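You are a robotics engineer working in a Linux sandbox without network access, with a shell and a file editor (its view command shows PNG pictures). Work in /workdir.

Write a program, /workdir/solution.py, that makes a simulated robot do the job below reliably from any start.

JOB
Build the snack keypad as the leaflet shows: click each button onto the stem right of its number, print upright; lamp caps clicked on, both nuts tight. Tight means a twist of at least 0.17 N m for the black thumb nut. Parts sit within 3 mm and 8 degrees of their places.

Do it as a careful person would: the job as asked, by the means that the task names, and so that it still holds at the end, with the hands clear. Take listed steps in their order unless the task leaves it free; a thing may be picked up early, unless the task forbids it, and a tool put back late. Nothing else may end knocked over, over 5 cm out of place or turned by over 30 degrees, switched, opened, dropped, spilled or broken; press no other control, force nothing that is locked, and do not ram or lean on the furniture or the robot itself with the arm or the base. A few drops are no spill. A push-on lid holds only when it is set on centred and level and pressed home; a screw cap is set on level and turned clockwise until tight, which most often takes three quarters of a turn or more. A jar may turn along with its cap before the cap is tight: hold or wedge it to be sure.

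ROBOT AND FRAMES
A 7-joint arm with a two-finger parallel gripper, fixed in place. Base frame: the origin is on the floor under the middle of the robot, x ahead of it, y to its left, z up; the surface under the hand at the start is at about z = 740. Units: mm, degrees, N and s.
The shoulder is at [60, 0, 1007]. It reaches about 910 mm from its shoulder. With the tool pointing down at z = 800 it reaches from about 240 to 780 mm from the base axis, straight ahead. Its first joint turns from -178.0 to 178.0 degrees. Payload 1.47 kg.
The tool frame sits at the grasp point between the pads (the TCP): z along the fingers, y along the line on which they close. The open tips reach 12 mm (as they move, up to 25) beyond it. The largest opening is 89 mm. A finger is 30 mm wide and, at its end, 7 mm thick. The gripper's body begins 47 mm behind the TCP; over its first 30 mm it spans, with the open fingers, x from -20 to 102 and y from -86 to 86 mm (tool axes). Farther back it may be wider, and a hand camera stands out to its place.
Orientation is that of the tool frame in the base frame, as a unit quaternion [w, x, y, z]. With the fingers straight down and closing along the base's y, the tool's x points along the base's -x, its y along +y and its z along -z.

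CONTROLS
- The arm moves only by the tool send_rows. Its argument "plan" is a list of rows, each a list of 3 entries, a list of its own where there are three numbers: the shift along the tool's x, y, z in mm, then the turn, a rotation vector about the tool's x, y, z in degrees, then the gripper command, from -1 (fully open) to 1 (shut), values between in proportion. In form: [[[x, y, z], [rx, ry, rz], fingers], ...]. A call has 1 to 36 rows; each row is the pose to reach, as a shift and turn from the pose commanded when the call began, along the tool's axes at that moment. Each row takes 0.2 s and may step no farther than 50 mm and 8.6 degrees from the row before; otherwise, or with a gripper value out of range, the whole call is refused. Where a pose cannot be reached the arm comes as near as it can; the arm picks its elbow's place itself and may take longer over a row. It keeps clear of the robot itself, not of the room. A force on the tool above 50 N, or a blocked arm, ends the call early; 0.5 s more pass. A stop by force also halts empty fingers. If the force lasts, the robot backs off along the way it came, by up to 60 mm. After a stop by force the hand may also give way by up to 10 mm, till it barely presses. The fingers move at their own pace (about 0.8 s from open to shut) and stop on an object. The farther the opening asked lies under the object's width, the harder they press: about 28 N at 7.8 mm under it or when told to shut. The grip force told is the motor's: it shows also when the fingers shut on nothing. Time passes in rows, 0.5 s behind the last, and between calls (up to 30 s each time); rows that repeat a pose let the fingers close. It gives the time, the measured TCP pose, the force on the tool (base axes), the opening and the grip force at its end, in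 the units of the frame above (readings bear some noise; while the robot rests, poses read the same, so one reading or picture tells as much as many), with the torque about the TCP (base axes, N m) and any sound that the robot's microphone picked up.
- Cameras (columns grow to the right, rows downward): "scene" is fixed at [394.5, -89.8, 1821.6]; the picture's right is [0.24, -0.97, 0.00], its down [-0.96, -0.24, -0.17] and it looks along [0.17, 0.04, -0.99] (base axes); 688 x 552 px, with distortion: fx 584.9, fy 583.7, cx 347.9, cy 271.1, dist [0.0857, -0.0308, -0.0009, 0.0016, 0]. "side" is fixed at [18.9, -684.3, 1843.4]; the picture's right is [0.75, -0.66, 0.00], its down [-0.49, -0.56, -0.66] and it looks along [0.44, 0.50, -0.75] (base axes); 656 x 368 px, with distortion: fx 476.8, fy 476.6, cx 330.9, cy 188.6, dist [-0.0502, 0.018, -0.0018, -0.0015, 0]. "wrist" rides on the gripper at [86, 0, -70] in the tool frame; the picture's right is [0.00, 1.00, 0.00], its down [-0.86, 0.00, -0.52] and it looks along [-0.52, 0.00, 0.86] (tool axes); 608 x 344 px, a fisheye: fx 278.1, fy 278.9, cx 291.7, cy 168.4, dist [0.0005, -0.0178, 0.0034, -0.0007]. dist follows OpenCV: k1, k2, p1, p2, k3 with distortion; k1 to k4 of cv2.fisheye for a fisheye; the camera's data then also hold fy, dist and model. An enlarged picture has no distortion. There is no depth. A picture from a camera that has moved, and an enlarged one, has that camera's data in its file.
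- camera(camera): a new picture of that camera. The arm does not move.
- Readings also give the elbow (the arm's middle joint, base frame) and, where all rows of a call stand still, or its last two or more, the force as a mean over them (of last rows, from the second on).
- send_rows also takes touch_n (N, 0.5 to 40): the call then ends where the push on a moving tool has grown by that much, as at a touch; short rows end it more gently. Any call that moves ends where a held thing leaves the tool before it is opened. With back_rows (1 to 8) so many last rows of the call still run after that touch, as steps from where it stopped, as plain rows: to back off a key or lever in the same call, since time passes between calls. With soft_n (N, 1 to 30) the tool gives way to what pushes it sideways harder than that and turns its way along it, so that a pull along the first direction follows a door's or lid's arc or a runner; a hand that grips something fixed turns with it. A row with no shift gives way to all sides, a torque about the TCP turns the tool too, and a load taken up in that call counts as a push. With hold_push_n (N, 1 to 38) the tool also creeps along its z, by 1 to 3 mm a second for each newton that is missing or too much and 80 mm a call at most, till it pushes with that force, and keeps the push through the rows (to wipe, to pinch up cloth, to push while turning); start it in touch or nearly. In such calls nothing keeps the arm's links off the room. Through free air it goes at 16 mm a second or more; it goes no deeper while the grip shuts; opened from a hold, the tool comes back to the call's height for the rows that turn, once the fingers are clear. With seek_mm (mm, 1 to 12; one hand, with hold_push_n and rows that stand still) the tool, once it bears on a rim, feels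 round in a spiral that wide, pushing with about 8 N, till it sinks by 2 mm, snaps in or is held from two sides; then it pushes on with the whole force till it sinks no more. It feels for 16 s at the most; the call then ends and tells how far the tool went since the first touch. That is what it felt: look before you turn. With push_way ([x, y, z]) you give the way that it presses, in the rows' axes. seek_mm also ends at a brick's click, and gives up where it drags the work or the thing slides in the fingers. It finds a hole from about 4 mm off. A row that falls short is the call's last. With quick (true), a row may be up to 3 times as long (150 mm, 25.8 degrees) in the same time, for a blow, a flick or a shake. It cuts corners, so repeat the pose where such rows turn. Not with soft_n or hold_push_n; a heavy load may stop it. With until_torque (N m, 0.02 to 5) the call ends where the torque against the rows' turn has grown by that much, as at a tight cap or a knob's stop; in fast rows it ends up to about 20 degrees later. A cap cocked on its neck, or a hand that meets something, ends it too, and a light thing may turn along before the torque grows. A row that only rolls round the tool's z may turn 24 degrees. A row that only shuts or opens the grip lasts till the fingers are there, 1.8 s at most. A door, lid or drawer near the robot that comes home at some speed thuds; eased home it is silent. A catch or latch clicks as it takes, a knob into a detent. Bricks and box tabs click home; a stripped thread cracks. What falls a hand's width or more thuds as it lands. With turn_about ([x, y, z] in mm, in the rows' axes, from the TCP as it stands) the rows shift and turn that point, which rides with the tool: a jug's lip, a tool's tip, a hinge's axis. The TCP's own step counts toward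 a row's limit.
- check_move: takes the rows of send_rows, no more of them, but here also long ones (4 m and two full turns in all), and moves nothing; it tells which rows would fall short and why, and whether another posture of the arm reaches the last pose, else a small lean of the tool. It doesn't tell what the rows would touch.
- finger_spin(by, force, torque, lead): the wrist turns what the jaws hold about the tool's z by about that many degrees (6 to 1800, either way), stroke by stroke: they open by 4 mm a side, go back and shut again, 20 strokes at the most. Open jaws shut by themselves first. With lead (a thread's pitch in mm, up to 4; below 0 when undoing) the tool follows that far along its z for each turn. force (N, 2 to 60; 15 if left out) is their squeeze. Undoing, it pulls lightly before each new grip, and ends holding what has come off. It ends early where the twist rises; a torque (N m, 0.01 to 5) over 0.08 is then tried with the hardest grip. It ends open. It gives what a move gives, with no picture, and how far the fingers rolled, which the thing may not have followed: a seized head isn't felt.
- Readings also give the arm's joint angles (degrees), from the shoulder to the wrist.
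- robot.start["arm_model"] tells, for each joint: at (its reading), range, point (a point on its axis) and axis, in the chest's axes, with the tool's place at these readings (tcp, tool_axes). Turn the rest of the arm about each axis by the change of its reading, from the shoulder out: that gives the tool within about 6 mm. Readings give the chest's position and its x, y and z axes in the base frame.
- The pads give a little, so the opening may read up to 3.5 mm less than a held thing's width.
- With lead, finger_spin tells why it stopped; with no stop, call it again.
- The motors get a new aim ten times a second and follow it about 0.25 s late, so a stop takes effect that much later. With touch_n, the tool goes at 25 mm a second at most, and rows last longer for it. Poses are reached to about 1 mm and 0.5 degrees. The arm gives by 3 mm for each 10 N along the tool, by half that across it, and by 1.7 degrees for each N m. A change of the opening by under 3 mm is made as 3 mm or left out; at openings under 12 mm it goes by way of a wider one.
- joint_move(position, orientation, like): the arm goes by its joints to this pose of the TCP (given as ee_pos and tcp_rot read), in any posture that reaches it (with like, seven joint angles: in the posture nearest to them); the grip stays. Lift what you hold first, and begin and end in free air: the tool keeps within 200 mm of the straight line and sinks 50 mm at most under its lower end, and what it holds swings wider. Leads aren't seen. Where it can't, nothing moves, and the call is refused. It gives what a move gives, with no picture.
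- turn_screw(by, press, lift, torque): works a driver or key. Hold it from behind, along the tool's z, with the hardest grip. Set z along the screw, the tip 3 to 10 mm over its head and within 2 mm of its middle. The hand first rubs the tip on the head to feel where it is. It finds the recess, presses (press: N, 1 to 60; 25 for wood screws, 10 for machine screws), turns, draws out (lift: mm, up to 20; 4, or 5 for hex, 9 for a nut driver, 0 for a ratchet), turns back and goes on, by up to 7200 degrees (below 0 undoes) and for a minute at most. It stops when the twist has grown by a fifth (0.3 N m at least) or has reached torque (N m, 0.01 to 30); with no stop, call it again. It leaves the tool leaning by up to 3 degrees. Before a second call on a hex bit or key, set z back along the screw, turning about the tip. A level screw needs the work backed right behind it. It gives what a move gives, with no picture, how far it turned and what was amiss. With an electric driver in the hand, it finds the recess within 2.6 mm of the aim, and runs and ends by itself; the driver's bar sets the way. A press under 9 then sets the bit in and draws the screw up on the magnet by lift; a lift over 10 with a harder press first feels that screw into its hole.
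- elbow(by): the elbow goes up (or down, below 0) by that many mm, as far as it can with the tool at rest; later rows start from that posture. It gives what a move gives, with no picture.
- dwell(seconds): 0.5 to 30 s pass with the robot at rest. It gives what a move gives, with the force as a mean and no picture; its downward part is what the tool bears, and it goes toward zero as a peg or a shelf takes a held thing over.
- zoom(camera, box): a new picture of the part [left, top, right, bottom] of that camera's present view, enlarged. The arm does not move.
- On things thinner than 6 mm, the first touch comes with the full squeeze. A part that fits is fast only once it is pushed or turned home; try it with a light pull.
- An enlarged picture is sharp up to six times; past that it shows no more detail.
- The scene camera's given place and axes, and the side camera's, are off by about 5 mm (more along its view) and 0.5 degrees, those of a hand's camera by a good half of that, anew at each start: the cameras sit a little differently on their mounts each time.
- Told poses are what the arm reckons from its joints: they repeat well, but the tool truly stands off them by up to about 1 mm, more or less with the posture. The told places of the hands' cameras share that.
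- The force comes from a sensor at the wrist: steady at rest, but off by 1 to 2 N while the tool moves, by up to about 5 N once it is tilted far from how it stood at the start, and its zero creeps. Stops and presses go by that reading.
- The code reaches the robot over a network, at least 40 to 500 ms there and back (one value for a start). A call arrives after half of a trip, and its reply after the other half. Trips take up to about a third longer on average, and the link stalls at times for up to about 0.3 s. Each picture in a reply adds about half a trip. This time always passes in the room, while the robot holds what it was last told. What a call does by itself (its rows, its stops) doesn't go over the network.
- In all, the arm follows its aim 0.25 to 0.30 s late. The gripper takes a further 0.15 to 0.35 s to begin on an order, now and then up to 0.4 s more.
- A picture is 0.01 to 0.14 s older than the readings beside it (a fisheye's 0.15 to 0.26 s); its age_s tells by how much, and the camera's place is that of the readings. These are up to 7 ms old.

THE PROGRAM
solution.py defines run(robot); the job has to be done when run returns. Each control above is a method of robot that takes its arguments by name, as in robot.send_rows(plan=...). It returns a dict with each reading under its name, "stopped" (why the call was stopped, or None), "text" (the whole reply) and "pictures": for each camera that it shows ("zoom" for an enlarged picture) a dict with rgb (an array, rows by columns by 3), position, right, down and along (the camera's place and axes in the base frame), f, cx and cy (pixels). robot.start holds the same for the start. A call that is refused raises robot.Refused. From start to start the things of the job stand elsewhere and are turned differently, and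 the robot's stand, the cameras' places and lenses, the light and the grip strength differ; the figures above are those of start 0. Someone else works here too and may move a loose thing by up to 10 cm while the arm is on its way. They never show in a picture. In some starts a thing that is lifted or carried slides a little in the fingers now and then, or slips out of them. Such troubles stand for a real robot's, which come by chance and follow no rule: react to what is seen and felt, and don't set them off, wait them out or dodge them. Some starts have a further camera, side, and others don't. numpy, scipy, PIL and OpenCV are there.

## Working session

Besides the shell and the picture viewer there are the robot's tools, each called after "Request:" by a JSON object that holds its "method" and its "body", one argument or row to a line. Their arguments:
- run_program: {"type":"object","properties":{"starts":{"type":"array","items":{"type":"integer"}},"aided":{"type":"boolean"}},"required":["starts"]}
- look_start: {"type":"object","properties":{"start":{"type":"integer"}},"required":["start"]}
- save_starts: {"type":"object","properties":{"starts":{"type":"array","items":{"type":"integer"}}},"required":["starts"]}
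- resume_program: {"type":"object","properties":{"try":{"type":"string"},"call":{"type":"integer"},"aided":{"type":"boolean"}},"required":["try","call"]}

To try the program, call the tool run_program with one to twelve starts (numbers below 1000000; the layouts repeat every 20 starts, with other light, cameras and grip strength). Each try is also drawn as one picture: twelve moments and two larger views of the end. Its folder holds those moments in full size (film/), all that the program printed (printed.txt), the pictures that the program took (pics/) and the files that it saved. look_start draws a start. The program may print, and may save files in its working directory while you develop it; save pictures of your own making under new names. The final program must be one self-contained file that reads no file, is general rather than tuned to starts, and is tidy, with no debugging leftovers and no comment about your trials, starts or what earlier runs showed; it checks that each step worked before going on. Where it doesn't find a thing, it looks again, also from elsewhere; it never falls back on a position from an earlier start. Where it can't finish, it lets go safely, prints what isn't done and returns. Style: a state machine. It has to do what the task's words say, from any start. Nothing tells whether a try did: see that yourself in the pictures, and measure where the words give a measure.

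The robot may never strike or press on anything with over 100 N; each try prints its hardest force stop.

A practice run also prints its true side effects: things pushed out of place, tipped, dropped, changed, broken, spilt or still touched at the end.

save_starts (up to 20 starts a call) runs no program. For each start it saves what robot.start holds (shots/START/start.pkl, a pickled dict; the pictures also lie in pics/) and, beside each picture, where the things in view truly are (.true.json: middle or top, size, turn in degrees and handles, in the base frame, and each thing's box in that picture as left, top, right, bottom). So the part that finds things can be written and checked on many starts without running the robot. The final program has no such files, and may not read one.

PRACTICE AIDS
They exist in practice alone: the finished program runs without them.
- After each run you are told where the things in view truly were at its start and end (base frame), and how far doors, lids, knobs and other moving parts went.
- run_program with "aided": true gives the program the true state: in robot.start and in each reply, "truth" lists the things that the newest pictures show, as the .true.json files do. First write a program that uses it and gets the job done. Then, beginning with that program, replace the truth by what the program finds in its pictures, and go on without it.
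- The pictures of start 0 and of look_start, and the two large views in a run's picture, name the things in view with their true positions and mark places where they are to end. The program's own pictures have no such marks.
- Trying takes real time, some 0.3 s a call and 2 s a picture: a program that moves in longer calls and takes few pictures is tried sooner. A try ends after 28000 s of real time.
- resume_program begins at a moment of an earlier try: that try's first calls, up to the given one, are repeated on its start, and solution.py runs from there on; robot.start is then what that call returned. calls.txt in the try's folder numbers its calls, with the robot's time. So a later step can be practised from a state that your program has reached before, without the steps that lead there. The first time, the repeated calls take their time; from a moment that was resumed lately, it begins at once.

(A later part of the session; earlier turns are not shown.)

```bash
cd /workdir && cat src/80_job.py
```

```text
# ---------------------------------------------------------------- the job

ON_FLOOR = (1.5, 1.5, 0.01, 0.01, 0.01, 3)
PART_LOAD = np.array([[0, 0, 0, 14.0]])
LIGHT_PULL = 6.0
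TIGHT, TOP_UP = 0.21, 0.27  # N m: a nut must reach the first; it gets the second if the fingers hold
MOST_TRIES, REFIND_AT = 9, 2


class Job:
    """The state machine: each state does one step, checks it and gives the next state."""

    def __init__(self, robot):
        self.robot, self.arm = robot, Arm(robot)
        self.bench = self.planner = self.scene_views = None
        self.scene_error = Pose(np.zeros(3))
        self.side = 1 if self.arm.pose.at[1] < 0 else -1
        self.part = self.move = self.held = None
        self.faults = []
        self.setbacks = self.searches = self.plans = 0

    @property
    def left_to_do(self):
        return STEPS[len(self.bench.fitted):] if self.bench else STEPS

    @property
    def name(self):
        return self.left_to_do[0]

    def run(self):
        state = self.find_board
        while state:
            try:
                state = state()
            except (Setback, self.robot.Refused) as trouble:
                print(f"{self.name}: {trouble}")
                self.setbacks += 1
                state = self.recover if self.setbacks <= MOST_TRIES else self.give_up

    # ---- helpers

    def park(self):
        """Swings the arm aside, out of the scene camera's way, to the other side each time."""
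        self.side = -self.side
        goal = Pose(self.arm.joints.shoulder + level(70 * self.side) * 450 + UP * 40, hand(70 * self.side))
        if self.planner:
            self.planner.travel(goal)
        else:
            self.arm.swing(goal, self.arm.joints.posture(goal))

    def scene_map(self, views):
        for view in views:
            view.camera = self.scene_error @ view.camera
        return Map(views, (600, 0, TABLE_HEIGHT + 18), 400, 750)

    def go_look(self, point, sight, distance):
        self.planner.travel(self.planner.viewpoint(point, sight, distance))

    def glance(self, point, half=100, lost_colour=None):
        """Notes the loose parts round a point in a wide wrist picture."""
        view, middle = self.arm.look(point, half), (*point[:2], self.bench.height(MAT_TOP + 10))
        view.hide(spheres_at(self.arm.pose, self.arm.load))
        self.bench.note(Map([view], middle, half * 1.3, half * 1.3), lost_colour)

    def take(self, pose, grasp, width, load, deeper=0.0):
        """Goes down from the hover and closes the fingers on a thing."""
        self.arm.fast = False
        self.arm.line(grasp.shifted(-UP * deeper), step=5, touch_n=4)
        if self.arm.pose.at[2] - grasp.at[2] > 1.5:
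            raise Setback("the fingers met something on the way down")
        self.arm.grip(0)
        if abs(self.arm.width - width) > 2:
            raise Setback(f"the fingers closed to {self.arm.width} mm instead of {width} mm")
        self.held = self.arm.pose.inverse() @ pose
        self.held.at[1] = (grasp.inverse() @ pose).at[1]
        self.arm.load = spheres_at(self.held, load)

    @property
    def holding(self):
        return self.held is not None and self.arm.width > 10

    def check_hold(self):
        if not self.holding:
            raise Setback("it slipped out of the fingers")

    def let_go(self, slack):
        """Eases off, opens the fingers a little and rises."""
        self.arm.ease_off()
        self.arm.grip(min(self.arm.width + slack, Arm.WIDEST))
        self.held, self.arm.load = None, np.zeros((0, 4))
        self.arm.lift(HOVER, step=10, rest=3)

    def pull_lightly(self):
        """Lifts the held thing and tells whether it came; one that is fast is let go where it is."""
        above = self.arm.pose.shifted(UP * HOVER)
        if not self.arm.fast and not self.arm.line(above, step=5, touch_n=LIGHT_PULL, soft_n=3):
            return True
        self.arm.fast = KINDS.get(self.name) is not NUT
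        self.let_go(RELEASE_SLACK)
        return False

    def come_down(self, goal):
        """Goes down to a pose in stages, as each one takes out some of the error of the last."""
        for rise in (7, 3, 0):
            if self.arm.line(goal.shifted(UP * rise), step=5, touch_n=4):
                raise Setback("it met something on the way down")
        self.check_hold()

    def over_release(self):
        """How far the hand is over the pose at which the held thing is home."""
        return self.arm.pose.at[2] - self.move.release.at[2]

    # ---- states: finding the way about

    def find_board(self):
        self.park()
        chart = self.scene_map(self.arm.overview())
        cells = chart.mat_cells()
        if cells is None:
            raise Setback("the mat is not seen")
        self.arm.casts["scene"] += chart.balance(cells)
        board = chart.panel("green", BOARD, TABLE_HEIGHT - TABLE_TOP)
        if board is None:
            raise Setback("the board is not seen")
        self.bench = Bench(board, *chart.rectangle(cells, board.at[2] + MAT_TOP))
        self.planner, self.scene_views = Planner(self.arm, self.bench), chart.views
        return self.calibrate

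    def calibrate(self):
        arm, bench, views = self.arm, self.bench, []
        for heading, tilt, aside in ((90, 0, 0), (0, 0, 70), (0, 20, 0), (0, 45, 0), (0, 0, -70), (-90, 0, 0)):
            rot = hand(bench.board.yaw + heading, tilt)
            self.planner.travel(Pose(bench.board.place(EY * aside) - rot @ (Arm.CAMERA_AT + [-75, 0, 195]), rot))
            views.append(arm.look(bench.board.at, 105))
        arm_error, board, miss = calibrate(views, bench.board)
        if miss > 1:
            raise Setback("the views of the board do not agree")
        arm.mount_error, self.scene_error = arm_error, board @ bench.board.inverse()
        bench.board, bench.mat = board, self.scene_error @ bench.mat
        chart = Map(views, board.at + UP * MAT_TOP, 130, 200)
        arm.casts["wrist"] += chart.balance(chart.covered & ~bench.over_panel(chart))
        chart = self.scene_map(self.scene_views)
        bench.note_large_things(chart)
        bench.note(chart)
        self.scene_views = None
        return self.next_step

    def refind_board(self):
        """Measures the board again, with what is fitted on it, in case it was moved."""
        bench, shape = self.bench, board_shape(self.bench.fitted)
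        self.park()
        chart = self.scene_map(self.arm.overview())
        board = chart.panel("white" if "plate" in bench.fitted else "green", shape, bench.board.at[2]) or bench.board
        self.go_look(board.at, -UP, 230)
        view = self.arm.look(board.at, 125)
        board, match = fit_shape([view], shape, slide_shape(view, shape, board, 8)[0], ON_FLOOR)
        if match > GOOD_MATCH and np.linalg.norm(board.at - bench.board.at) + abs(board.yaw - bench.board.yaw) > 1.5:
            if self.holding and self.move.fits:
                self.move.release = board @ bench.board.inverse() @ self.move.release
            bench.board = board
        return self.next_step

    def next_step(self):
        """Goes on with the held thing, but sets it down for a new grip at every third setback; else with the next."""
        if not self.left_to_do:
            return self.finish
        if self.holding and self.name == "plate":
            return self.lay_plate if self.setbacks % 3 else self.put_back_plate
        if self.holding:
            return self.align if self.move.fits and self.setbacks % 3 else self.set_down
        return self.find_plate if self.name == "plate" else self.choose_part

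    def search(self):
        """Looks over the whole table again: from above, and every third time with the wrist camera."""
        self.searches += 1
        if self.searches > MOST_TRIES:
            print(f"{self.name}: it is nowhere to be seen")
            return self.give_up
        bench, colour = self.bench, COLOURS.get(self.name)
        if self.searches % 3:
            self.park()
            chart = self.scene_map(self.arm.overview())
            bench.note_large_things(chart)
            bench.note(chart, colour)
            return self.next_step
        bench.false_spots = []
        for x, y in itertools.product((60, -110, -260), (360, 120, -120, -360)):
            place = bench.mat.place((x, y if x != -110 else -y, 0))
            with contextlib.suppress(Setback):
                self.go_look(place, -UP, 260)
                self.glance(place, 160, colour)
        return self.next_step

    # ---- states: caps, buttons and nuts

    def choose_part(self):
        def order(part):
            known = part.kind is not None and (part.kind is not BUTTON or part.label is not None)
            on_panel = part.pose.at[2] > self.bench.height(0)
            return not known, part.kind is not None, on_panel, np.linalg.norm(part.pose.at - self.arm.pose.at)

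        self.part = min((part for part in self.bench.parts if part.could_be(self.name)), key=order, default=None)
        if self.part is None:
            return self.search
        return self.plan if self.part.kind else self.examine

    def examine(self):
        """Measures a part from above and from the side, and reads its print."""
        part, bench, arm = self.part, self.bench, self.arm
        self.go_look(part.pose.at, -UP, 175)
        self.glance(part.pose.at, lost_colour=part.colour if part.pose.at[2] > bench.height(0) else None)
        if part not in bench.parts:
            return self.choose_part
        views = [arm.look(part.pose.at, 26)]
        kinds = list(dict.fromkeys(KINDS[name] for name in COLOURS if COLOURS[name] == part.colour))
        guesses = rough_poses(views[0], kinds, part.colour, part.pose.at)
        pose = guesses[0][1]
        outward = (pose.at - arm.joints.shoulder) * [1, 1, 0]
        open_side = outward if np.linalg.norm(outward) < 600 else -outward
        for side in (pose.axis, -pose.axis) if pose.lean > 45 else (open_side,):
            self.go_look(pose.at, -unit(level(bearing(side)) + UP * 1.1), 160)
            views.append(arm.look(pose.at, 26))
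        kind, label, pose, marks = locate(views, guesses, part.colour, bench.floors_near(pose.at, 14))
        if min(marks) < GOOD_MATCH:
            bench.parts.remove(part)
            if max(marks) < GOOD_MATCH:
                bench.false_spots.append(part.pose.at)
            return self.choose_part
        if bench.floors_near(pose.at, 30)[:2] != bench.floors_near(pose.at, -30)[:2]:
            bench.note_mat_edge(views)
        part.kind, part.label, part.pose = kind, label, pose
        return self.choose_part

    def plan(self):
        """Chooses how to take the part; where there is no room, it deals with a neighbour first."""
        part, self.plans = self.part, self.plans + 1
        if self.plans > 2 * MOST_TRIES:
            print(f"{self.name}: it could not be brought to its seat")
            return self.give_up
        ready = part.kind is not BUTTON or part.label == self.name
        self.move = ready and self.planner.fitting(part, self.name)
        if self.move:
            return self.pick
        near = sorted((other for other in self.bench.parts if np.linalg.norm(other.pose.at - part.pose.at) < 50),
                      key=lambda other: np.linalg.norm(other.pose.at - part.pose.at))
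        for self.part in near:
            if self.part.kind is None:
                return self.examine
            self.move = self.planner.restaging(self.part)
            if self.move:
                return self.pick
        part.kind = part.label = None
        raise Setback("there is no way to take it")

    def pick(self):
        part, arm = self.part, self.arm
        held = self.move.pick.inverse() @ part.pose
        width = grip_width(part.kind, held)
        arm.grip(width + PICK_SLACK)
        self.planner.travel(self.move.pick.shifted(UP * HOVER))
        self.glance(part.pose.at, 70)
        seen, match = nudged(arm.look(part.pose.at, 26), part.kind, part.pose, part.colour)
        if match < GOOD_MATCH or np.linalg.norm(seen.at - part.pose.at) > 2.8:
            raise Setback("a part is no longer where it was")
        self.bench.confirm(part)
        part.pose, grasp = seen, seen @ held.inverse()
        if self.bench.space(part).hand_room(grasp, width + PICK_SLACK) < 0.3:
            return self.choose_part
        self.take(seen, grasp, width, PART_LOAD, deeper=0.8 * (seen.lean > 1))
        self.bench.parts.remove(part)
        if not self.pull_lightly():
            return self.verify
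        self.check_hold()
        return self.align if self.move.fits else self.set_down

    def set_down(self):
        """Leaves the held part on a free spot."""
        part, arm = self.part, self.arm
        for _ in range(3):
            release = self.planner.setting_down(part, self.held)
            if release is None:
                break
            self.planner.travel(release.shifted(UP * HOVER))
            self.check_hold()
            place = release.place(self.held.at)
            self.glance(place, 70)
            if self.bench.space().hand_room(release, arm.width + PICK_SLACK) > 5:
                if not arm.line(release.shifted(UP * 3), step=5, touch_n=4):
                    arm.line(release.shifted(-UP * 4), step=1.5, touch_n=1.5)
                self.check_hold()
                self.let_go(PICK_SLACK)
                self.bench.parts.append(Part(part.colour, Pose(place)))
                return self.choose_part
        raise Setback("there is no free spot to set it down")

    def align(self):
        """Measures the held part and its stem or stud in one picture, and works out where the hand must go."""
        arm, bench, part, name = self.arm, self.bench, self.part, self.name
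        self.planner.travel(self.move.release.shifted(UP * HOVER))
        self.check_hold()
        view = arm.look(arm.pose.place(self.held.at + UP * 10), 33)
        seen = measure_hold(view, part, arm.pose @ self.held)
        if seen is None:
            return self.set_down
        self.held = arm.pose.inverse() @ seen
        shift = post_shift(view, STUD if name in STUDS else STEM, bench.post(name))
        if (shift is None or np.linalg.norm(shift) > 2.5) and self.setbacks < REFIND_AT:
            raise Setback("its post is not seen in its place")
        if shift is not None:
            bench.board = bench.board.shifted(shift)
        seat = bench.seat(name)
        rot = seat.rot if part.kind is BUTTON else toward(UP, seen.rot)
        self.move.release = Pose(seat.at, rot) @ self.held.inverse()
        if bench.space(seat=name).hand_room(self.move.release, arm.width + RELEASE_SLACK) < 0.2:
            return self.set_down
        return self.screw if part.kind is NUT else self.click

    def settle_on(self, top, home):
        """Lowers the held thing over posts that reach so far over its seat, and stirs until it is nearly home."""
        self.come_down(self.move.release.shifted(UP * (top + 2)))
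        self.arm.line(self.move.release.shifted(-UP * 2), step=2, touch_n=2)
        for rows, stir in ((10, 0), (3, 1), (3, 1.5)):
            if self.over_release() > home:
                self.arm.press(4, rows, stir)
        self.check_hold()
        if self.over_release() > home:
            raise Setback("it did not go down to its seat")

    def push_home(self, *forces):
        """Pushes harder and harder until the part is heard to click, and tells whether it did."""
        for force in forces:
            if not self.arm.fast:
                self.arm.press(force)
        return self.arm.fast

    def click(self):
        self.settle_on(STEM_TOP - SEATED_FOOT, 2.8)
        clicked = self.push_home(14, 20)
        self.let_go(RELEASE_SLACK)
        return self.verify if clicked else self.press_on_top

    def press_on_top(self):
        """Presses a part that is on its stem, but has not clicked, with the shut fingertips."""
        arm, seat = self.arm, self.bench.seat(self.name)
        top = hand_over(seat.at, self.move.release.yaw, 180 - self.move.release.lean, 0, 0)
        top = top.shifted(seat.place(UP * self.part.kind.half) - top.place([-12 * (top.lean < 176), 0, TIP]))
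        arm.grip(0)
        arm.line(top.shifted(UP * 10), step=10, touch_n=4)
        arm.line(top.shifted(-UP * 2), step=2, touch_n=3)
        clicked = self.push_home(20, 32)
        arm.lift(HOVER - 10, step=10, rest=3)
        arm.grip(2 * self.part.kind.radius + RELEASE_SLACK)
        return self.verify if clicked else self.take_off

    def screw(self):
        """Sets the nut on its stud and spins it down until the twist has reached TIGHT."""
        arm = self.arm
        self.settle_on(STUD_TOP - PLATE_TOP, 9.5)
        self.held, arm.load = None, np.zeros((0, 4))
        for _ in range(6):
            if not arm.fast and self.over_release() > -2:
                arm.fast = "torque asked" in arm.spin(800, TIGHT)
        if arm.fast:
            arm.spin(10, TOP_UP)
        arm.lift(HOVER, step=10, rest=3)
        return self.verify

    def verify(self):
        """Checks in a picture that the part sits down on its seat, with its print upright."""
        name, kind, colour, seat = self.name, self.part.kind, self.part.colour, self.bench.seat(self.name)
        view = self.arm.look(seat.at, 26)
        seen, _ = slide_shape(view, kind.shape, seat, 9, colour, (UP, self.arm.pose.rot[:, 1] / 6), 0.5)
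        seen, _ = fit_shape([view], kind.shape, seen, (0.4, 0.4, 2, 1, 1, 0.01), colour)
        if agreement(view, kind, seen, colour) < GOOD_MATCH:
            raise Setback("it is not seen on its seat")
        label, seen = read_print(view, seen, [name], 40) if kind is BUTTON else (None, seen)
        right = abs(seen.at[2] - seat.at[2]) < 3.5 and not (label and abs(wrap(seen.yaw - seat.yaw)) > 8)
        if not self.arm.fast or (kind is NUT and not right):
            return self.take_off
        if not right:
            self.faults.append(f"{name} (clicked on, but not straight)")
        return self.step_done

    def take_off(self):
        """Takes a part that is not right off its post again, unless it proves to be fast."""
        arm, kind = self.arm, self.part.kind
        self.take(self.bench.seat(self.name), self.move.release, 2 * kind.radius, PART_LOAD)
        if kind is NUT and not any("come off" in arm.spin(-900, 2 * TIGHT) for _ in range(5)):
            self.held = None
            raise Setback("it does not come off its stud")
        return self.set_down if self.pull_lightly() else self.verify

    def step_done(self):
        self.bench.fitted.append(self.name)
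        self.part = None
        self.setbacks = self.searches = self.plans = 0
        return self.next_step

    # ---- states: the plate

    def plate_views(self, plate):
        return [self.arm.look(plate.place((10, y, 0)), 65) for y in (60, -60)]

    def find_plate(self):
        """Measures the plate from two sides, at whatever height it lies; on its seat, the step is done."""
        bench, arm, seat = self.bench, self.arm, self.bench.seat("plate")
        if bench.plate is None:
            return self.search
        last, views = bench.plate, []
        for sight, distance in ((-UP, 260), (unit(last.rot[:, 0] * 0.7 - UP), 250)):
            self.go_look(last.at, sight, distance)
            views.append(arm.look(last.at, 170 if distance > 250 else 135))
        heights = [bench.height(z) for z in (MAT_TOP + 5, RAIL_TOP + PLATE_THICK, PLATE_TOP, PLATE_TOP + 13)]
        guesses = [Map(views[:1], (*last.at[:2], z), 200, 200).panel("white", PLATE, z) for z in heights]
        plate = measure_plate(views, [last, *filter(None, guesses)])
        if plate is None:
            return self.search
        bench.plate = plate
        corners = sheet(Pose(np.zeros(3)), *PLATE_HALF, 75)
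        return self.step_done if abs(plate.place(corners) - seat.place(corners)).max() < 4 else self.lift_plate

    def lift_plate(self):
        bench, arm = self.bench, self.arm
        hold = self.planner.plate_hold(bench.plate)
        arm.grip(2 * HANDLE_HALF[1] + 9)
        self.planner.travel((bench.plate @ hold).shifted(UP * HOVER))
        seen = measure_plate(self.plate_views(bench.plate), [bench.plate])
        if seen is None or np.linalg.norm(seen.at - bench.plate.at) > 5:
            raise Setback("it is no longer where it was")
        outline = sheet(Pose(-UP), *PLATE_HALF, 19).reshape(-1, 3)
        self.take(seen, seen @ hold, 2 * HANDLE_HALF[1], np.column_stack([outline, np.full(len(outline), 2)]))
        self.move = Move(seen @ hold, bench.seat("plate") @ hold, True)
        bench.rails = bench.rails or [prism(seen.at, bench.height(RAIL_TOP), PLATE_HALF, yaw=seen.yaw)]
        bench.plate = None
        arm.lift(HOVER + 20, step=5, touch_n=LIGHT_PULL)
        self.check_hold()
        return self.lay_plate

    def lay_plate(self):
        """Measures the plate in the fingers, in which it may have swung, and lowers it over buttons and studs."""
        arm, seat = self.arm, self.bench.seat("plate")
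        self.planner.travel((seat @ self.held.inverse()).shifted(UP * HOVER))
        self.check_hold()
        plate, grip = arm.pose @ self.held, np.array([*HANDLE, HANDLE_TOP / 2])
        swung = [plate @ Pose(grip, turn(EY * angle)) @ Pose(-grip) for angle in range(-21, 7, 3)]
        seen = measure_plate(self.plate_views(plate), swung)
        if seen is None:
            raise Setback("it is not made out in the fingers")
        self.held = arm.pose.inverse() @ seen
        self.move.release = seat @ self.held.inverse()
        arm.move(self.move.release.shifted(UP * HOVER))
        self.settle_on(STUD_TOP - PLATE_TOP + PLATE_THICK, 2)
        self.let_go(4)
        self.bench.plate = seat
        return self.find_plate

    def put_back_plate(self):
        self.planner.travel(self.move.pick.shifted(UP * HOVER))
        self.arm.line(self.move.pick.shifted(-UP * 3), step=3, touch_n=4)
        self.let_go(6)
        return self.search

    # ---- states: trouble and the end

    def recover(self):
        """Gets the hand clear and takes the step up again from what is then seen."""
        if self.bench is None:
            return self.find_board
        if self.scene_views:
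            return self.calibrate
        if not self.holding:
            dropped = self.held is not None
            self.let_go(6)
            if self.part in self.bench.parts:
                if self.part.kind is None:
                    self.bench.parts.remove(self.part)
                self.part.kind = self.part.label = None
            if dropped:
                return self.search
        elif not self.pull_lightly():
            return self.search if self.name == "plate" else self.verify
        return self.refind_board if self.setbacks % 3 == REFIND_AT else self.next_step

    def give_up(self):
        """Lowers what the hand holds until it rests, lets go and says what is left."""
        with contextlib.suppress(Setback, self.robot.Refused):
            if self.holding:
                self.arm.line(self.arm.pose.shifted(-UP * 250), step=10, touch_n=3)
            self.let_go(8)
        print("Not done:", ", ".join(self.faults + self.left_to_do))
        return None

    def finish(self):
        self.arm.line(self.planner.raised(self.arm.pose, 100))
        print("Not done: " + ", ".join(self.faults) if self.faults else "The keypad is built.")
        return None


def run(robot):
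    Job(robot).run()
```

```bash
cd /workdir && cat src/10_head.py src/60_arm.py src/65_plan.py
```

```text
"""Builds the snack keypad: lamp caps and buttons, then the face plate, then both thumb nuts.

Units are mm, degrees and N. The hand's orientation is written as a heading (the way its camera
side faces) and a tilt about the line on which the fingers close (above 0 lifts the camera side).
"""
import contextlib
import functools
import itertools
from dataclasses import dataclass, field

import cv2
import numpy as np
from scipy import ndimage
from scipy.optimize import least_squares
from scipy.spatial.transform import Rotation

EX, EY, UP = np.eye(3)


# ---------------------------------------------------------------- geometry

def unit(v):
    return v / np.maximum(np.linalg.norm(v, axis=-1, keepdims=True), 1e-9)


def wrap(angle):
    return (angle + 180) % 360 - 180


def turn(vector):
    """The rotation matrix of a rotation vector in degrees."""
    return cv2.Rodrigues(np.radians(np.asarray(vector, float)))[0]


def turn_vector(rot):
    return Rotation.from_matrix(rot).as_rotvec(degrees=True)


def bearing(v):
    return float(np.degrees(np.arctan2(v[1], v[0])))


def angle_between(a, b):
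    return float(np.degrees(np.arccos(np.clip(unit(a) @ unit(b), -1, 1))))


def level(heading):
    return turn(UP * heading) @ EX


def hand(heading, tilt=0.0):
    return turn(UP * heading) @ np.diag([1.0, -1.0, -1.0]) @ turn(EY * tilt)


@dataclass
class Pose:
    at: np.ndarray
    rot: np.ndarray = field(default_factory=lambda: np.eye(3))

    def place(self, points):
        return np.asarray(points, float) @ self.rot.T + self.at

    def local(self, points):
        return (np.asarray(points, float) - self.at) @ self.rot

    def __matmul__(self, other):
        return Pose(self.place(other.at), self.rot @ other.rot)

    def inverse(self):
        return Pose(-self.at @ self.rot, self.rot.T)

    def shifted(self, by):
        return Pose(self.at + by, self.rot)

    @property
    def axis(self):
        return self.rot[:, 2]

    @property
    def lean(self):
        return angle_between(self.axis, UP)

    @property
    def yaw(self):
        return bearing(self.rot[:, 0])


# ---------------------------------------------------------------- the arm

class Setback(Exception):
    """A step did not work; the text says what was seen or felt."""


def pose_of(reading):
    w, x, y, z = reading["tcp_rot"]
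    return Pose(np.array(reading["ee_pos"], float), Rotation.from_quat([x, y, z, w]).as_matrix())


class Kinematics:
    """The arm's joints, to choose postures with the elbow up and the wrist untwisted."""

    def __init__(self, start):
        model = start["arm_model"]
        chest = Pose(np.array(start["chest position"]), np.array(start["chest axes"]).T)
        self.zero = np.array(model["at"])
        self.axes = unit(np.array(model["axis"]) @ chest.rot.T)
        self.points = chest.place(model["point"])
        self.tool = chest @ Pose(np.array(model["tcp"]), np.array(model["tool_axes"]).T)
        self.low, self.high = (np.array(model["range"]) + [10, -10]).T
        self.low[[1, 3]], self.high[3] = (-45, 45), 162
        self.shoulder = self.points[1]

    def forward(self, joints):
        """The tool's pose, its shift and turn for each degree of each joint, and the joints' places."""
        link, axes, points = Pose(np.zeros(3)), [], []
        for axis, point, angle in zip(self.axes, self.points, joints - self.zero):
            axes.append(link.rot @ axis)
            points.append(link.place(point))
            rot = turn(axis * angle)
            link = link @ Pose(point - rot @ point, rot)
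        tool = link @ self.tool
        return tool, np.hstack([np.radians(np.cross(axes, tool.at - points)), axes]).T, points

    def links(self, joints):
        """The arm from the shoulder to the wrist as spheres."""
        points = self.forward(joints)[2]
        middles = np.vstack([np.linspace(points[1], points[3], 6), np.linspace(points[3], points[5], 7)])
        return np.column_stack([middles, np.linspace(85, 60, len(middles))])

    def azimuth(self, point):
        return bearing(point - self.shoulder)

    def posture(self, goal):
        """Joint angles that reach a pose well inside their limits, or None."""
        wrist = goal.at - goal.axis * 250
        azimuth = self.azimuth(wrist)
        outward = np.degrees(np.arcsin(goal.axis @ level(azimuth)))
        roll = wrap(azimuth - bearing(np.cross(UP, goal.rot[:, 1])))
        joints = np.array([azimuth, 30, 0, 95, 0, 55 - outward, np.clip(roll, -160, 160)])
        scale = np.array([1, 1, 1, 5, 5, 5])
        for _ in range(30):
            tool, slopes, _ = self.forward(joints)
            miss = np.r_[goal.at - tool.at, turn_vector(goal.rot @ tool.rot.T)] * scale
            slopes = slopes * scale[:, None]
            bounded = np.clip(joints, self.low + 1, self.high - 1)
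            wanted = np.where([0, 0, 1, 0, 1, 0, 0], 0, bounded)
            urge = np.where(bounded != joints, 1, [0, 0, 3e-4, 0, 3e-4, 0, 0])
            step = np.linalg.solve(slopes.T @ slopes + np.diag(urge + 1e-4),
                                   slopes.T @ miss + urge * (wanted - joints))
            joints = joints + step / max(1, abs(step).max() / 25)
            if abs(step).max() < 0.2:
                break
        inside = np.all((joints > self.low) & (joints < self.high)) and abs(joints[[2, 4]]).max() < 70
        return joints if inside and np.linalg.norm(miss) < 1.5 else None


class Arm:
    """Moves the hand and takes pictures. Poses are in the frame that the wrist camera tells."""

    CAMERA_AT = np.array([86.0, 0.0, -70.3])
    WIDEST = 88.8

    def __init__(self, robot):
        self.robot, self.reading = robot, robot.start
        self.joints = Kinematics(robot.start)
        self.opening = self.WIDEST
        self.offset = np.zeros(3)
        self.mount_error = Pose(np.zeros(3))
        self.casts = {"wrist": np.zeros(2), "scene": np.zeros(2)}
        self.load = np.zeros((0, 4))
        self.fast = False  # whether the thing last taken has clicked on or come tight
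        self.lens = self.full_picture("wrist")
        self.mount = Pose(self.CAMERA_AT, pose_of(robot.start).rot.T @ View(self.lens).camera.rot)

    @property
    def pose(self):
        return pose_of(self.reading).shifted(self.offset)

    @property
    def width(self):
        return self.reading["grip_width"]

    @property
    def angles(self):
        return np.array(self.reading["joint angles"])

    def body(self):
        """The hand and what it holds as spheres in the tool's frame."""
        return np.vstack([hand_spheres(round(self.width)), self.load])

    def full_picture(self, camera):
        return self.robot.start["pictures"].get(camera) or self.robot.camera(camera=camera)["pictures"][camera]

    def send(self, poses, **options):
        """Runs rows to the given poses; gives why they were stopped, or None."""
        start, fingers = self.pose, float(np.clip(1 - 2 * self.opening / self.WIDEST, -1, 1))
        plan = [[start.local(p.at).tolist(), turn_vector(start.rot.T @ p.rot).tolist(), fingers] for p in poses]
        self.reading = self.robot.send_rows(plan=plan, **options)
        self.fast |= any(sound in str(self.reading.get("heard")) for sound in ("snap", "click"))
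        return self.reading["stopped"]

    def line(self, goal, step=30.0, rest=1, **options):
        """Moves straight to a pose."""
        start = self.pose
        shift, spin = goal.at - start.at, turn_vector(goal.rot @ start.rot.T)
        count = 1 + int(max(min(np.linalg.norm(shift) / step, 30), np.linalg.norm(spin) / 7))
        path = [Pose(start.at + shift * s, turn(spin * s) @ start.rot) for s in np.arange(1, count + 1) / count]
        return self.send(path + path[-1:] * rest, **options)

    def move(self, goal, **options):
        """Moves straight to a pose through free air."""
        if self.line(goal, **options):
            raise Setback(f"a move was stopped: {self.reading['stopped']}")

    def press(self, force, rows=8, stir=0.0):
        """Pushes straight down with a force and gives way sideways, while it stirs in circles of some radius."""
        start = self.pose
        circles = [start.shifted(level(a) * stir * min(1, a / 180)) for a in range(45, 765, 45)] if stir else []
        self.send(circles + [start] * rows, hold_push_n=force, soft_n=max(2 if stir else 1, force / 8),
                  push_way=(-UP @ start.rot).tolist())

    def ease_off(self):
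        """Takes the push off what the hand bears on."""
        if self.reading["contact_force"][2] > 6:
            self.press(2, rows=5)

    def spin(self, by, torque):
        """Turns a nut with the fingers; gives why that ended early, or an empty text."""
        self.reading = self.robot.finger_spin(by=by, force=20, torque=torque, lead=float(np.sign(by)))
        self.opening = self.width if self.reading["grip_force"] < 5 else 0
        return self.reading["stopped"] or ""

    def lift(self, by, **options):
        self.move(self.pose.shifted(UP * by), **options)

    def grip(self, opening):
        self.opening = opening
        self.send([self.pose] * 3)

    def swing(self, goal, joints):
        """Moves by the joints to a pose, in a given posture; by rows on the same way if that is refused.

        It then waits for the hand to settle, as a picture is a little older than its readings.
        """
        x, y, z, w = Rotation.from_matrix(goal.rot).as_quat()
        try:
            self.reading = self.robot.joint_move(position=(goal.at - self.offset).tolist(),
                                                 orientation=[w, x, y, z], like=joints.tolist())
        except self.robot.Refused:
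            count = 2 + int(abs(joints - self.angles).max() / 3.5)
            path = [self.joints.forward(angles)[0] for angles in np.linspace(self.angles, joints, count)[1:]]
            path += [goal] * 3
            for first in range(0, len(path), 20):
                if self.send(path[first:first + 20]):
                    break
        if self.reading["stopped"]:
            raise Setback(f"a move was stopped: {self.reading['stopped']}")
        self.reading = self.robot.dwell(seconds=0.5)

    def look(self, point, half):
        """An enlarged wrist picture that shows so many mm to each side of a point."""
        local = (self.pose @ self.mount @ self.mount_error).local(point)
        off_axis = np.arctan2(np.hypot(*local[:2]), local[2])
        pixel = unit(local[:2]) * off_axis * self.lens["f"] + [self.lens["cx"], self.lens["cy"]]
        radius = np.arctan(half / np.linalg.norm(local)) * self.lens["f"]
        size = np.array(self.lens["rgb"].shape[1::-1])
        radius = min(radius, size.min() / 2)
        pixel = np.clip(pixel, radius, size - radius)
        reply = self.robot.zoom(camera="wrist", box=np.r_[pixel - radius, pixel + radius].tolist())
        view = View(reply["pictures"]["zoom"], self.casts["wrist"])
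        self.offset = view.camera.at - pose_of(self.reading).place(self.CAMERA_AT)
        view.camera = view.camera @ self.mount_error
        view.hide(spheres_at(self.pose, hand_spheres(round(self.width))))
        return view

    def overview(self):
        """The four quarters of the scene camera's picture, enlarged."""
        height, width = self.full_picture("scene")["rgb"].shape[:2]
        views = []
        for x, y in itertools.product((0, 0.47), repeat=2):
            reply = self.robot.zoom(camera="scene", box=[x * width, y * height, (x + 0.53) * width, (y + 0.53) * height])
            views.append(View(reply["pictures"]["zoom"], self.casts["scene"]))
            views[-1].hide(np.vstack([spheres_at(self.pose, self.body()), self.joints.links(self.angles)]))
        return views


# ---------------------------------------------------------------- planning

HOVER = 45.0
PICK_SLACK, RELEASE_SLACK = 9.0, 5.0
LEAST_ROOM = 1.3


def hand_over(middle, heading, tilt, along, low):
    """The pose with the lowest finger corner at a height and a point so far along the pads' width."""
    rot = hand(heading, tilt)
    corner = rot @ [-PAD_HALF * np.sign(tilt), 0, TIP]
    depth = (middle[2] - along * rot[2, 0] + corner[2] - low) / rot[2, 2]
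    return Pose(middle - rot @ [along, 0, depth], rot)


def bite(kind, held):
    """How many mm of a held part's straight side lie well between the pads."""
    x, _, z = held.place(np.outer(np.arange(-kind.half, kind.straight), UP)).T
    return float(np.sum(ramp(np.minimum(PAD_HALF - abs(x), TIP - z), 1, 4)))


def grip_width(kind, held):
    return 2 * (kind.half if abs(held.axis[1]) > 0.7 else kind.radius)


def setting_tilt(kind, held, least):
    """The tilt at which a held part is best set down, whether it then stands, and the merit of that.

    least is how far the fingers must then be over the floor.
    """
    tilts = np.arange(-24, 63, 2)
    ups = np.column_stack([np.sin(np.radians(tilts)), 0 * tilts, -np.cos(np.radians(tilts))])
    steep = np.clip(ups @ held.axis, -1, 1)
    lean = np.degrees(np.arccos(steep))
    corners = ups @ (np.array([[-PAD_HALF, 0, TIP], [PAD_HALF, 0, TIP]]) - held.at).T
    clear = kind.half * abs(steep) + kind.radius * np.sqrt(1 - steep ** 2) + corners.min(axis=1)
    merit = np.select([clear < least, lean < 25, abs(lean - 90) < 25], [-np.inf, 20 - lean / 7, -abs(lean - 90) / 7],
                      -np.inf) - 2 * np.maximum(2.4 - clear, 0)
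    best = np.argmax(merit - abs(tilts) / 50)
    return tilts[best], lean[best] < 25, merit[best]


@dataclass
class Move:
    """Where the hand takes a part and where it lets go of it: on its seat, or on a free spot."""
    pick: Pose
    release: Pose
    fits: bool


class Planner:
    def __init__(self, arm, bench):
        self.arm, self.joints, self.bench = arm, arm.joints, bench

    def reaches(self, pose, space, rises=(0, HOVER)):
        for rise in rises:
            joints = self.joints.posture(pose.shifted(UP * rise))
            if joints is None or space.room(self.joints.links(joints), 10) < 10:
                return False
        return True

    def twist(self, pose):
        """How far the wrist is turned from its middle."""
        return abs(wrap(pose.yaw - self.joints.azimuth(pose.at)))

    def fitting(self, part, name):
        """The best move that takes a standing part to its seat, or None. The hand tilts to reach a far seat."""
        if part.pose.lean > 1:
            return None
        kind, width = part.kind, 2 * part.kind.radius

        def rated(poses, space, opening):
            rooms = [space.hand_room(pose, width, opening) for pose in poses]
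            return [(min(room, 4) - self.twist(pose) / 150 if room > LEAST_ROOM and self.reaches(pose, space)
                     else -np.inf, pose) for room, pose in zip(rooms, poses)]

        moves, seat = [], self.bench.seat(name)
        outward, tilt = self.joints.azimuth(seat.at), 0
        while kind is not NUT and tilt < 20 and self.joints.posture(
                hand_over(seat.at + level(outward) * 6, outward, tilt, 0, seat.at[2] + HOVER)) is None:
            tilt += 10
        for lift in kind.lifts:
            holds = [hand_over(np.zeros(3), heading, tilt, -0.4 * tilt, lift - kind.half)
                     for heading in range(0, 360, 6)]
            picks = rated([part.pose @ hold for hold in holds], self.bench.space(part), width + PICK_SLACK)
            releases = rated([seat @ hold for hold in holds], self.bench.space(part, name), width + RELEASE_SLACK)
            pairs = zip(picks, releases) if kind is BUTTON else itertools.product(picks, releases)
            moves += [(a + b - lift, Move(pick, release, True)) for (a, pick), (b, release) in pairs]
        merit, move = max(moves, key=lambda m: m[0])
        return move if merit > -np.inf else None

    def grasps(self, part):
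        """Hand poses that would close on a part, by its sides or, where it lies, by its ends."""
        middle, steep = part.pose.at, abs(part.pose.axis[2])
        bottom = middle[2] - part.kind.height(part.pose.axis)
        if steep > 0.97:
            ways = range(0, 360, 15), (0, -8, 14, 24, 34, 44), (0, -5, -10), bottom + np.r_[4, 8]
        else:
            headings = bearing(part.pose.axis) + np.arange(0, 360, 180 if steep > 0.15 else 90)
            ways = (headings, (-26, -14, -8, 0, 14, 26, 34, 44), (-11, -10, -8, -5, 0, 5, 10),
                    bottom + np.r_[1.3, 3, 5, 7, 9.5, 12])
        return [hand_over(middle, *way) for way in itertools.product(*ways)]

    def restaging(self, part):
        """The best move that brings a part to a free spot, standing if that can be done; or None."""
        space, kind, options = self.bench.space(part), part.kind, []
        for pick in self.grasps(part):
            held = pick.inverse() @ part.pose
            hold, width = bite(kind, held), grip_width(kind, held)
            _, stands, merit = setting_tilt(kind, held, 1.15)
            if hold > 3.5 and merit > -np.inf and (stands or part.pose.lean > 1):
                room = space.hand_room(pick, width, width + PICK_SLACK)
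                if room > LEAST_ROOM:
                    options.append((merit + min(room, 4) + min(hold, 9) / 2 + pick.lean / 40
                                    - self.twist(pick) / 150, pick, held))
        for _, pick, held in sorted(options, key=lambda o: -o[0]):
            release = self.reaches(pick, space) and self.setting_down(part, held)
            if release:
                return Move(pick, release, False)
        return None

    def setting_down(self, part, held):
        """The pose at which the hand can leave a held part on a free spot, or None."""
        space, width = self.bench.space(part), grip_width(part.kind, held)
        tilt, stands, _ = setting_tilt(part.kind, held, -4)
        for spot in self.bench.free_spots(part)[:60]:
            azimuth = self.joints.azimuth(spot)
            if not self.reaches(hand_over(spot, azimuth, 0, 0, spot[2]), space):
                continue
            for side in (70, -70, 100, -100, 35, -35) if tilt > 45 else (0, 45, -45, 90, -90, 135, -135):
                rot = hand(azimuth + side, tilt)
                axis = rot @ held.axis
                release = Pose(spot + UP * part.kind.height(axis) - rot @ held.at, rot)
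                lowest = spheres_at(release, hand_spheres(round(width)))[:, 2].min()
                release = release.shifted(UP * max(spot[2] + 1.1 - lowest, 0))
                if ((stands or abs(wrap(bearing(axis) - azimuth)) < 110)
                        and space.hand_room(release, width, width + PICK_SLACK) > 12 and self.reaches(release, space)):
                    return release
        return None

    def plate_hold(self, plate):
        """The hand's pose on the plate's handle, in the plate's frame; tilted more to reach a far plate."""
        for tilt in (20, 25, 30, 35, 40):
            rot = hand(0, tilt)
            corner = rot @ [-PAD_HALF, 0, tip_reach(2 * HANDLE_HALF[1])]
            hold = Pose(np.array([HANDLE[0] - HANDLE_HALF[0] - 1, HANDLE[1], 4.5]) - corner, rot)
            if self.reaches((plate @ hold).shifted(EX * 5), self.bench.space(), (0, HOVER + 20)):
                return hold
        raise Setback("its handle is out of reach")

    def viewpoint(self, target, sight, distance):
        """A pose from which the wrist camera sees a target, as nearly along a line of sight as can be."""
        space, options = self.bench.space(), []
        for heading, tilt in itertools.product(range(0, 360, 15), range(-20, 61, 10)):
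            rot = hand(heading, tilt)
            x, y, z = sight @ rot
            pitch, yaw = np.clip(np.arctan2(-x, z), 0.2, 0.42), np.clip(np.arcsin(y), -0.35, 0.35)
            ray = rot @ [-np.sin(pitch) * np.cos(yaw), np.sin(yaw), np.cos(pitch) * np.cos(yaw)]
            pose = Pose(target - ray * distance - rot @ Arm.CAMERA_AT, rot)
            options.append((angle_between(ray, sight) + 12 * abs(yaw) + abs(tilt - 15) / 10 + self.twist(pose) / 25
                            + abs(wrap(heading - self.arm.pose.yaw)) / 30, pose))
        for _, pose in sorted(options, key=lambda o: o[0]):
            if space.room(spheres_at(pose, self.arm.body()), 25) > 20 and self.reaches(pose, space, [0]):
                return pose
        raise Setback("the wrist camera cannot be brought over the place")

    def raised(self, pose, rise):
        """A pose higher up and, for a great rise, drawn in toward the robot."""
        out = (pose.at - self.joints.shoulder) * [1, 1, 0]
        inward = np.clip(rise - 60, 0, max(0, np.linalg.norm(out) - 380))
        return pose.shifted(UP * rise - unit(out) * inward)

    def swing_is_clear(self, start, end):
        space, body = self.bench.space(), self.arm.body()
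        return all(space.room(np.vstack([spheres_at(self.joints.forward(joints)[0], body),
                                         self.joints.links(joints)]), 30) > 18
                   for joints in np.linspace(start, end, 16))

    def travel(self, goal):
        """Takes the hand up, across and down to a pose, clear of everything."""
        for leave, rises in ((0, (0, 30)), (30, (0, 30, 60)), (40, (30, 60, 120)), (120, (60, 120, 200))):
            if leave:
                self.arm.move(self.raised(self.arm.pose, leave))
            for rise in rises:
                over = self.raised(goal, rise)
                joints = self.joints.posture(over)
                if joints is not None and self.swing_is_clear(self.arm.angles, joints):
                    self.arm.swing(over, joints)
                    if rise:
                        self.arm.move(goal, rest=3)
                    return
        raise Setback("there is no clear way for the hand")
```

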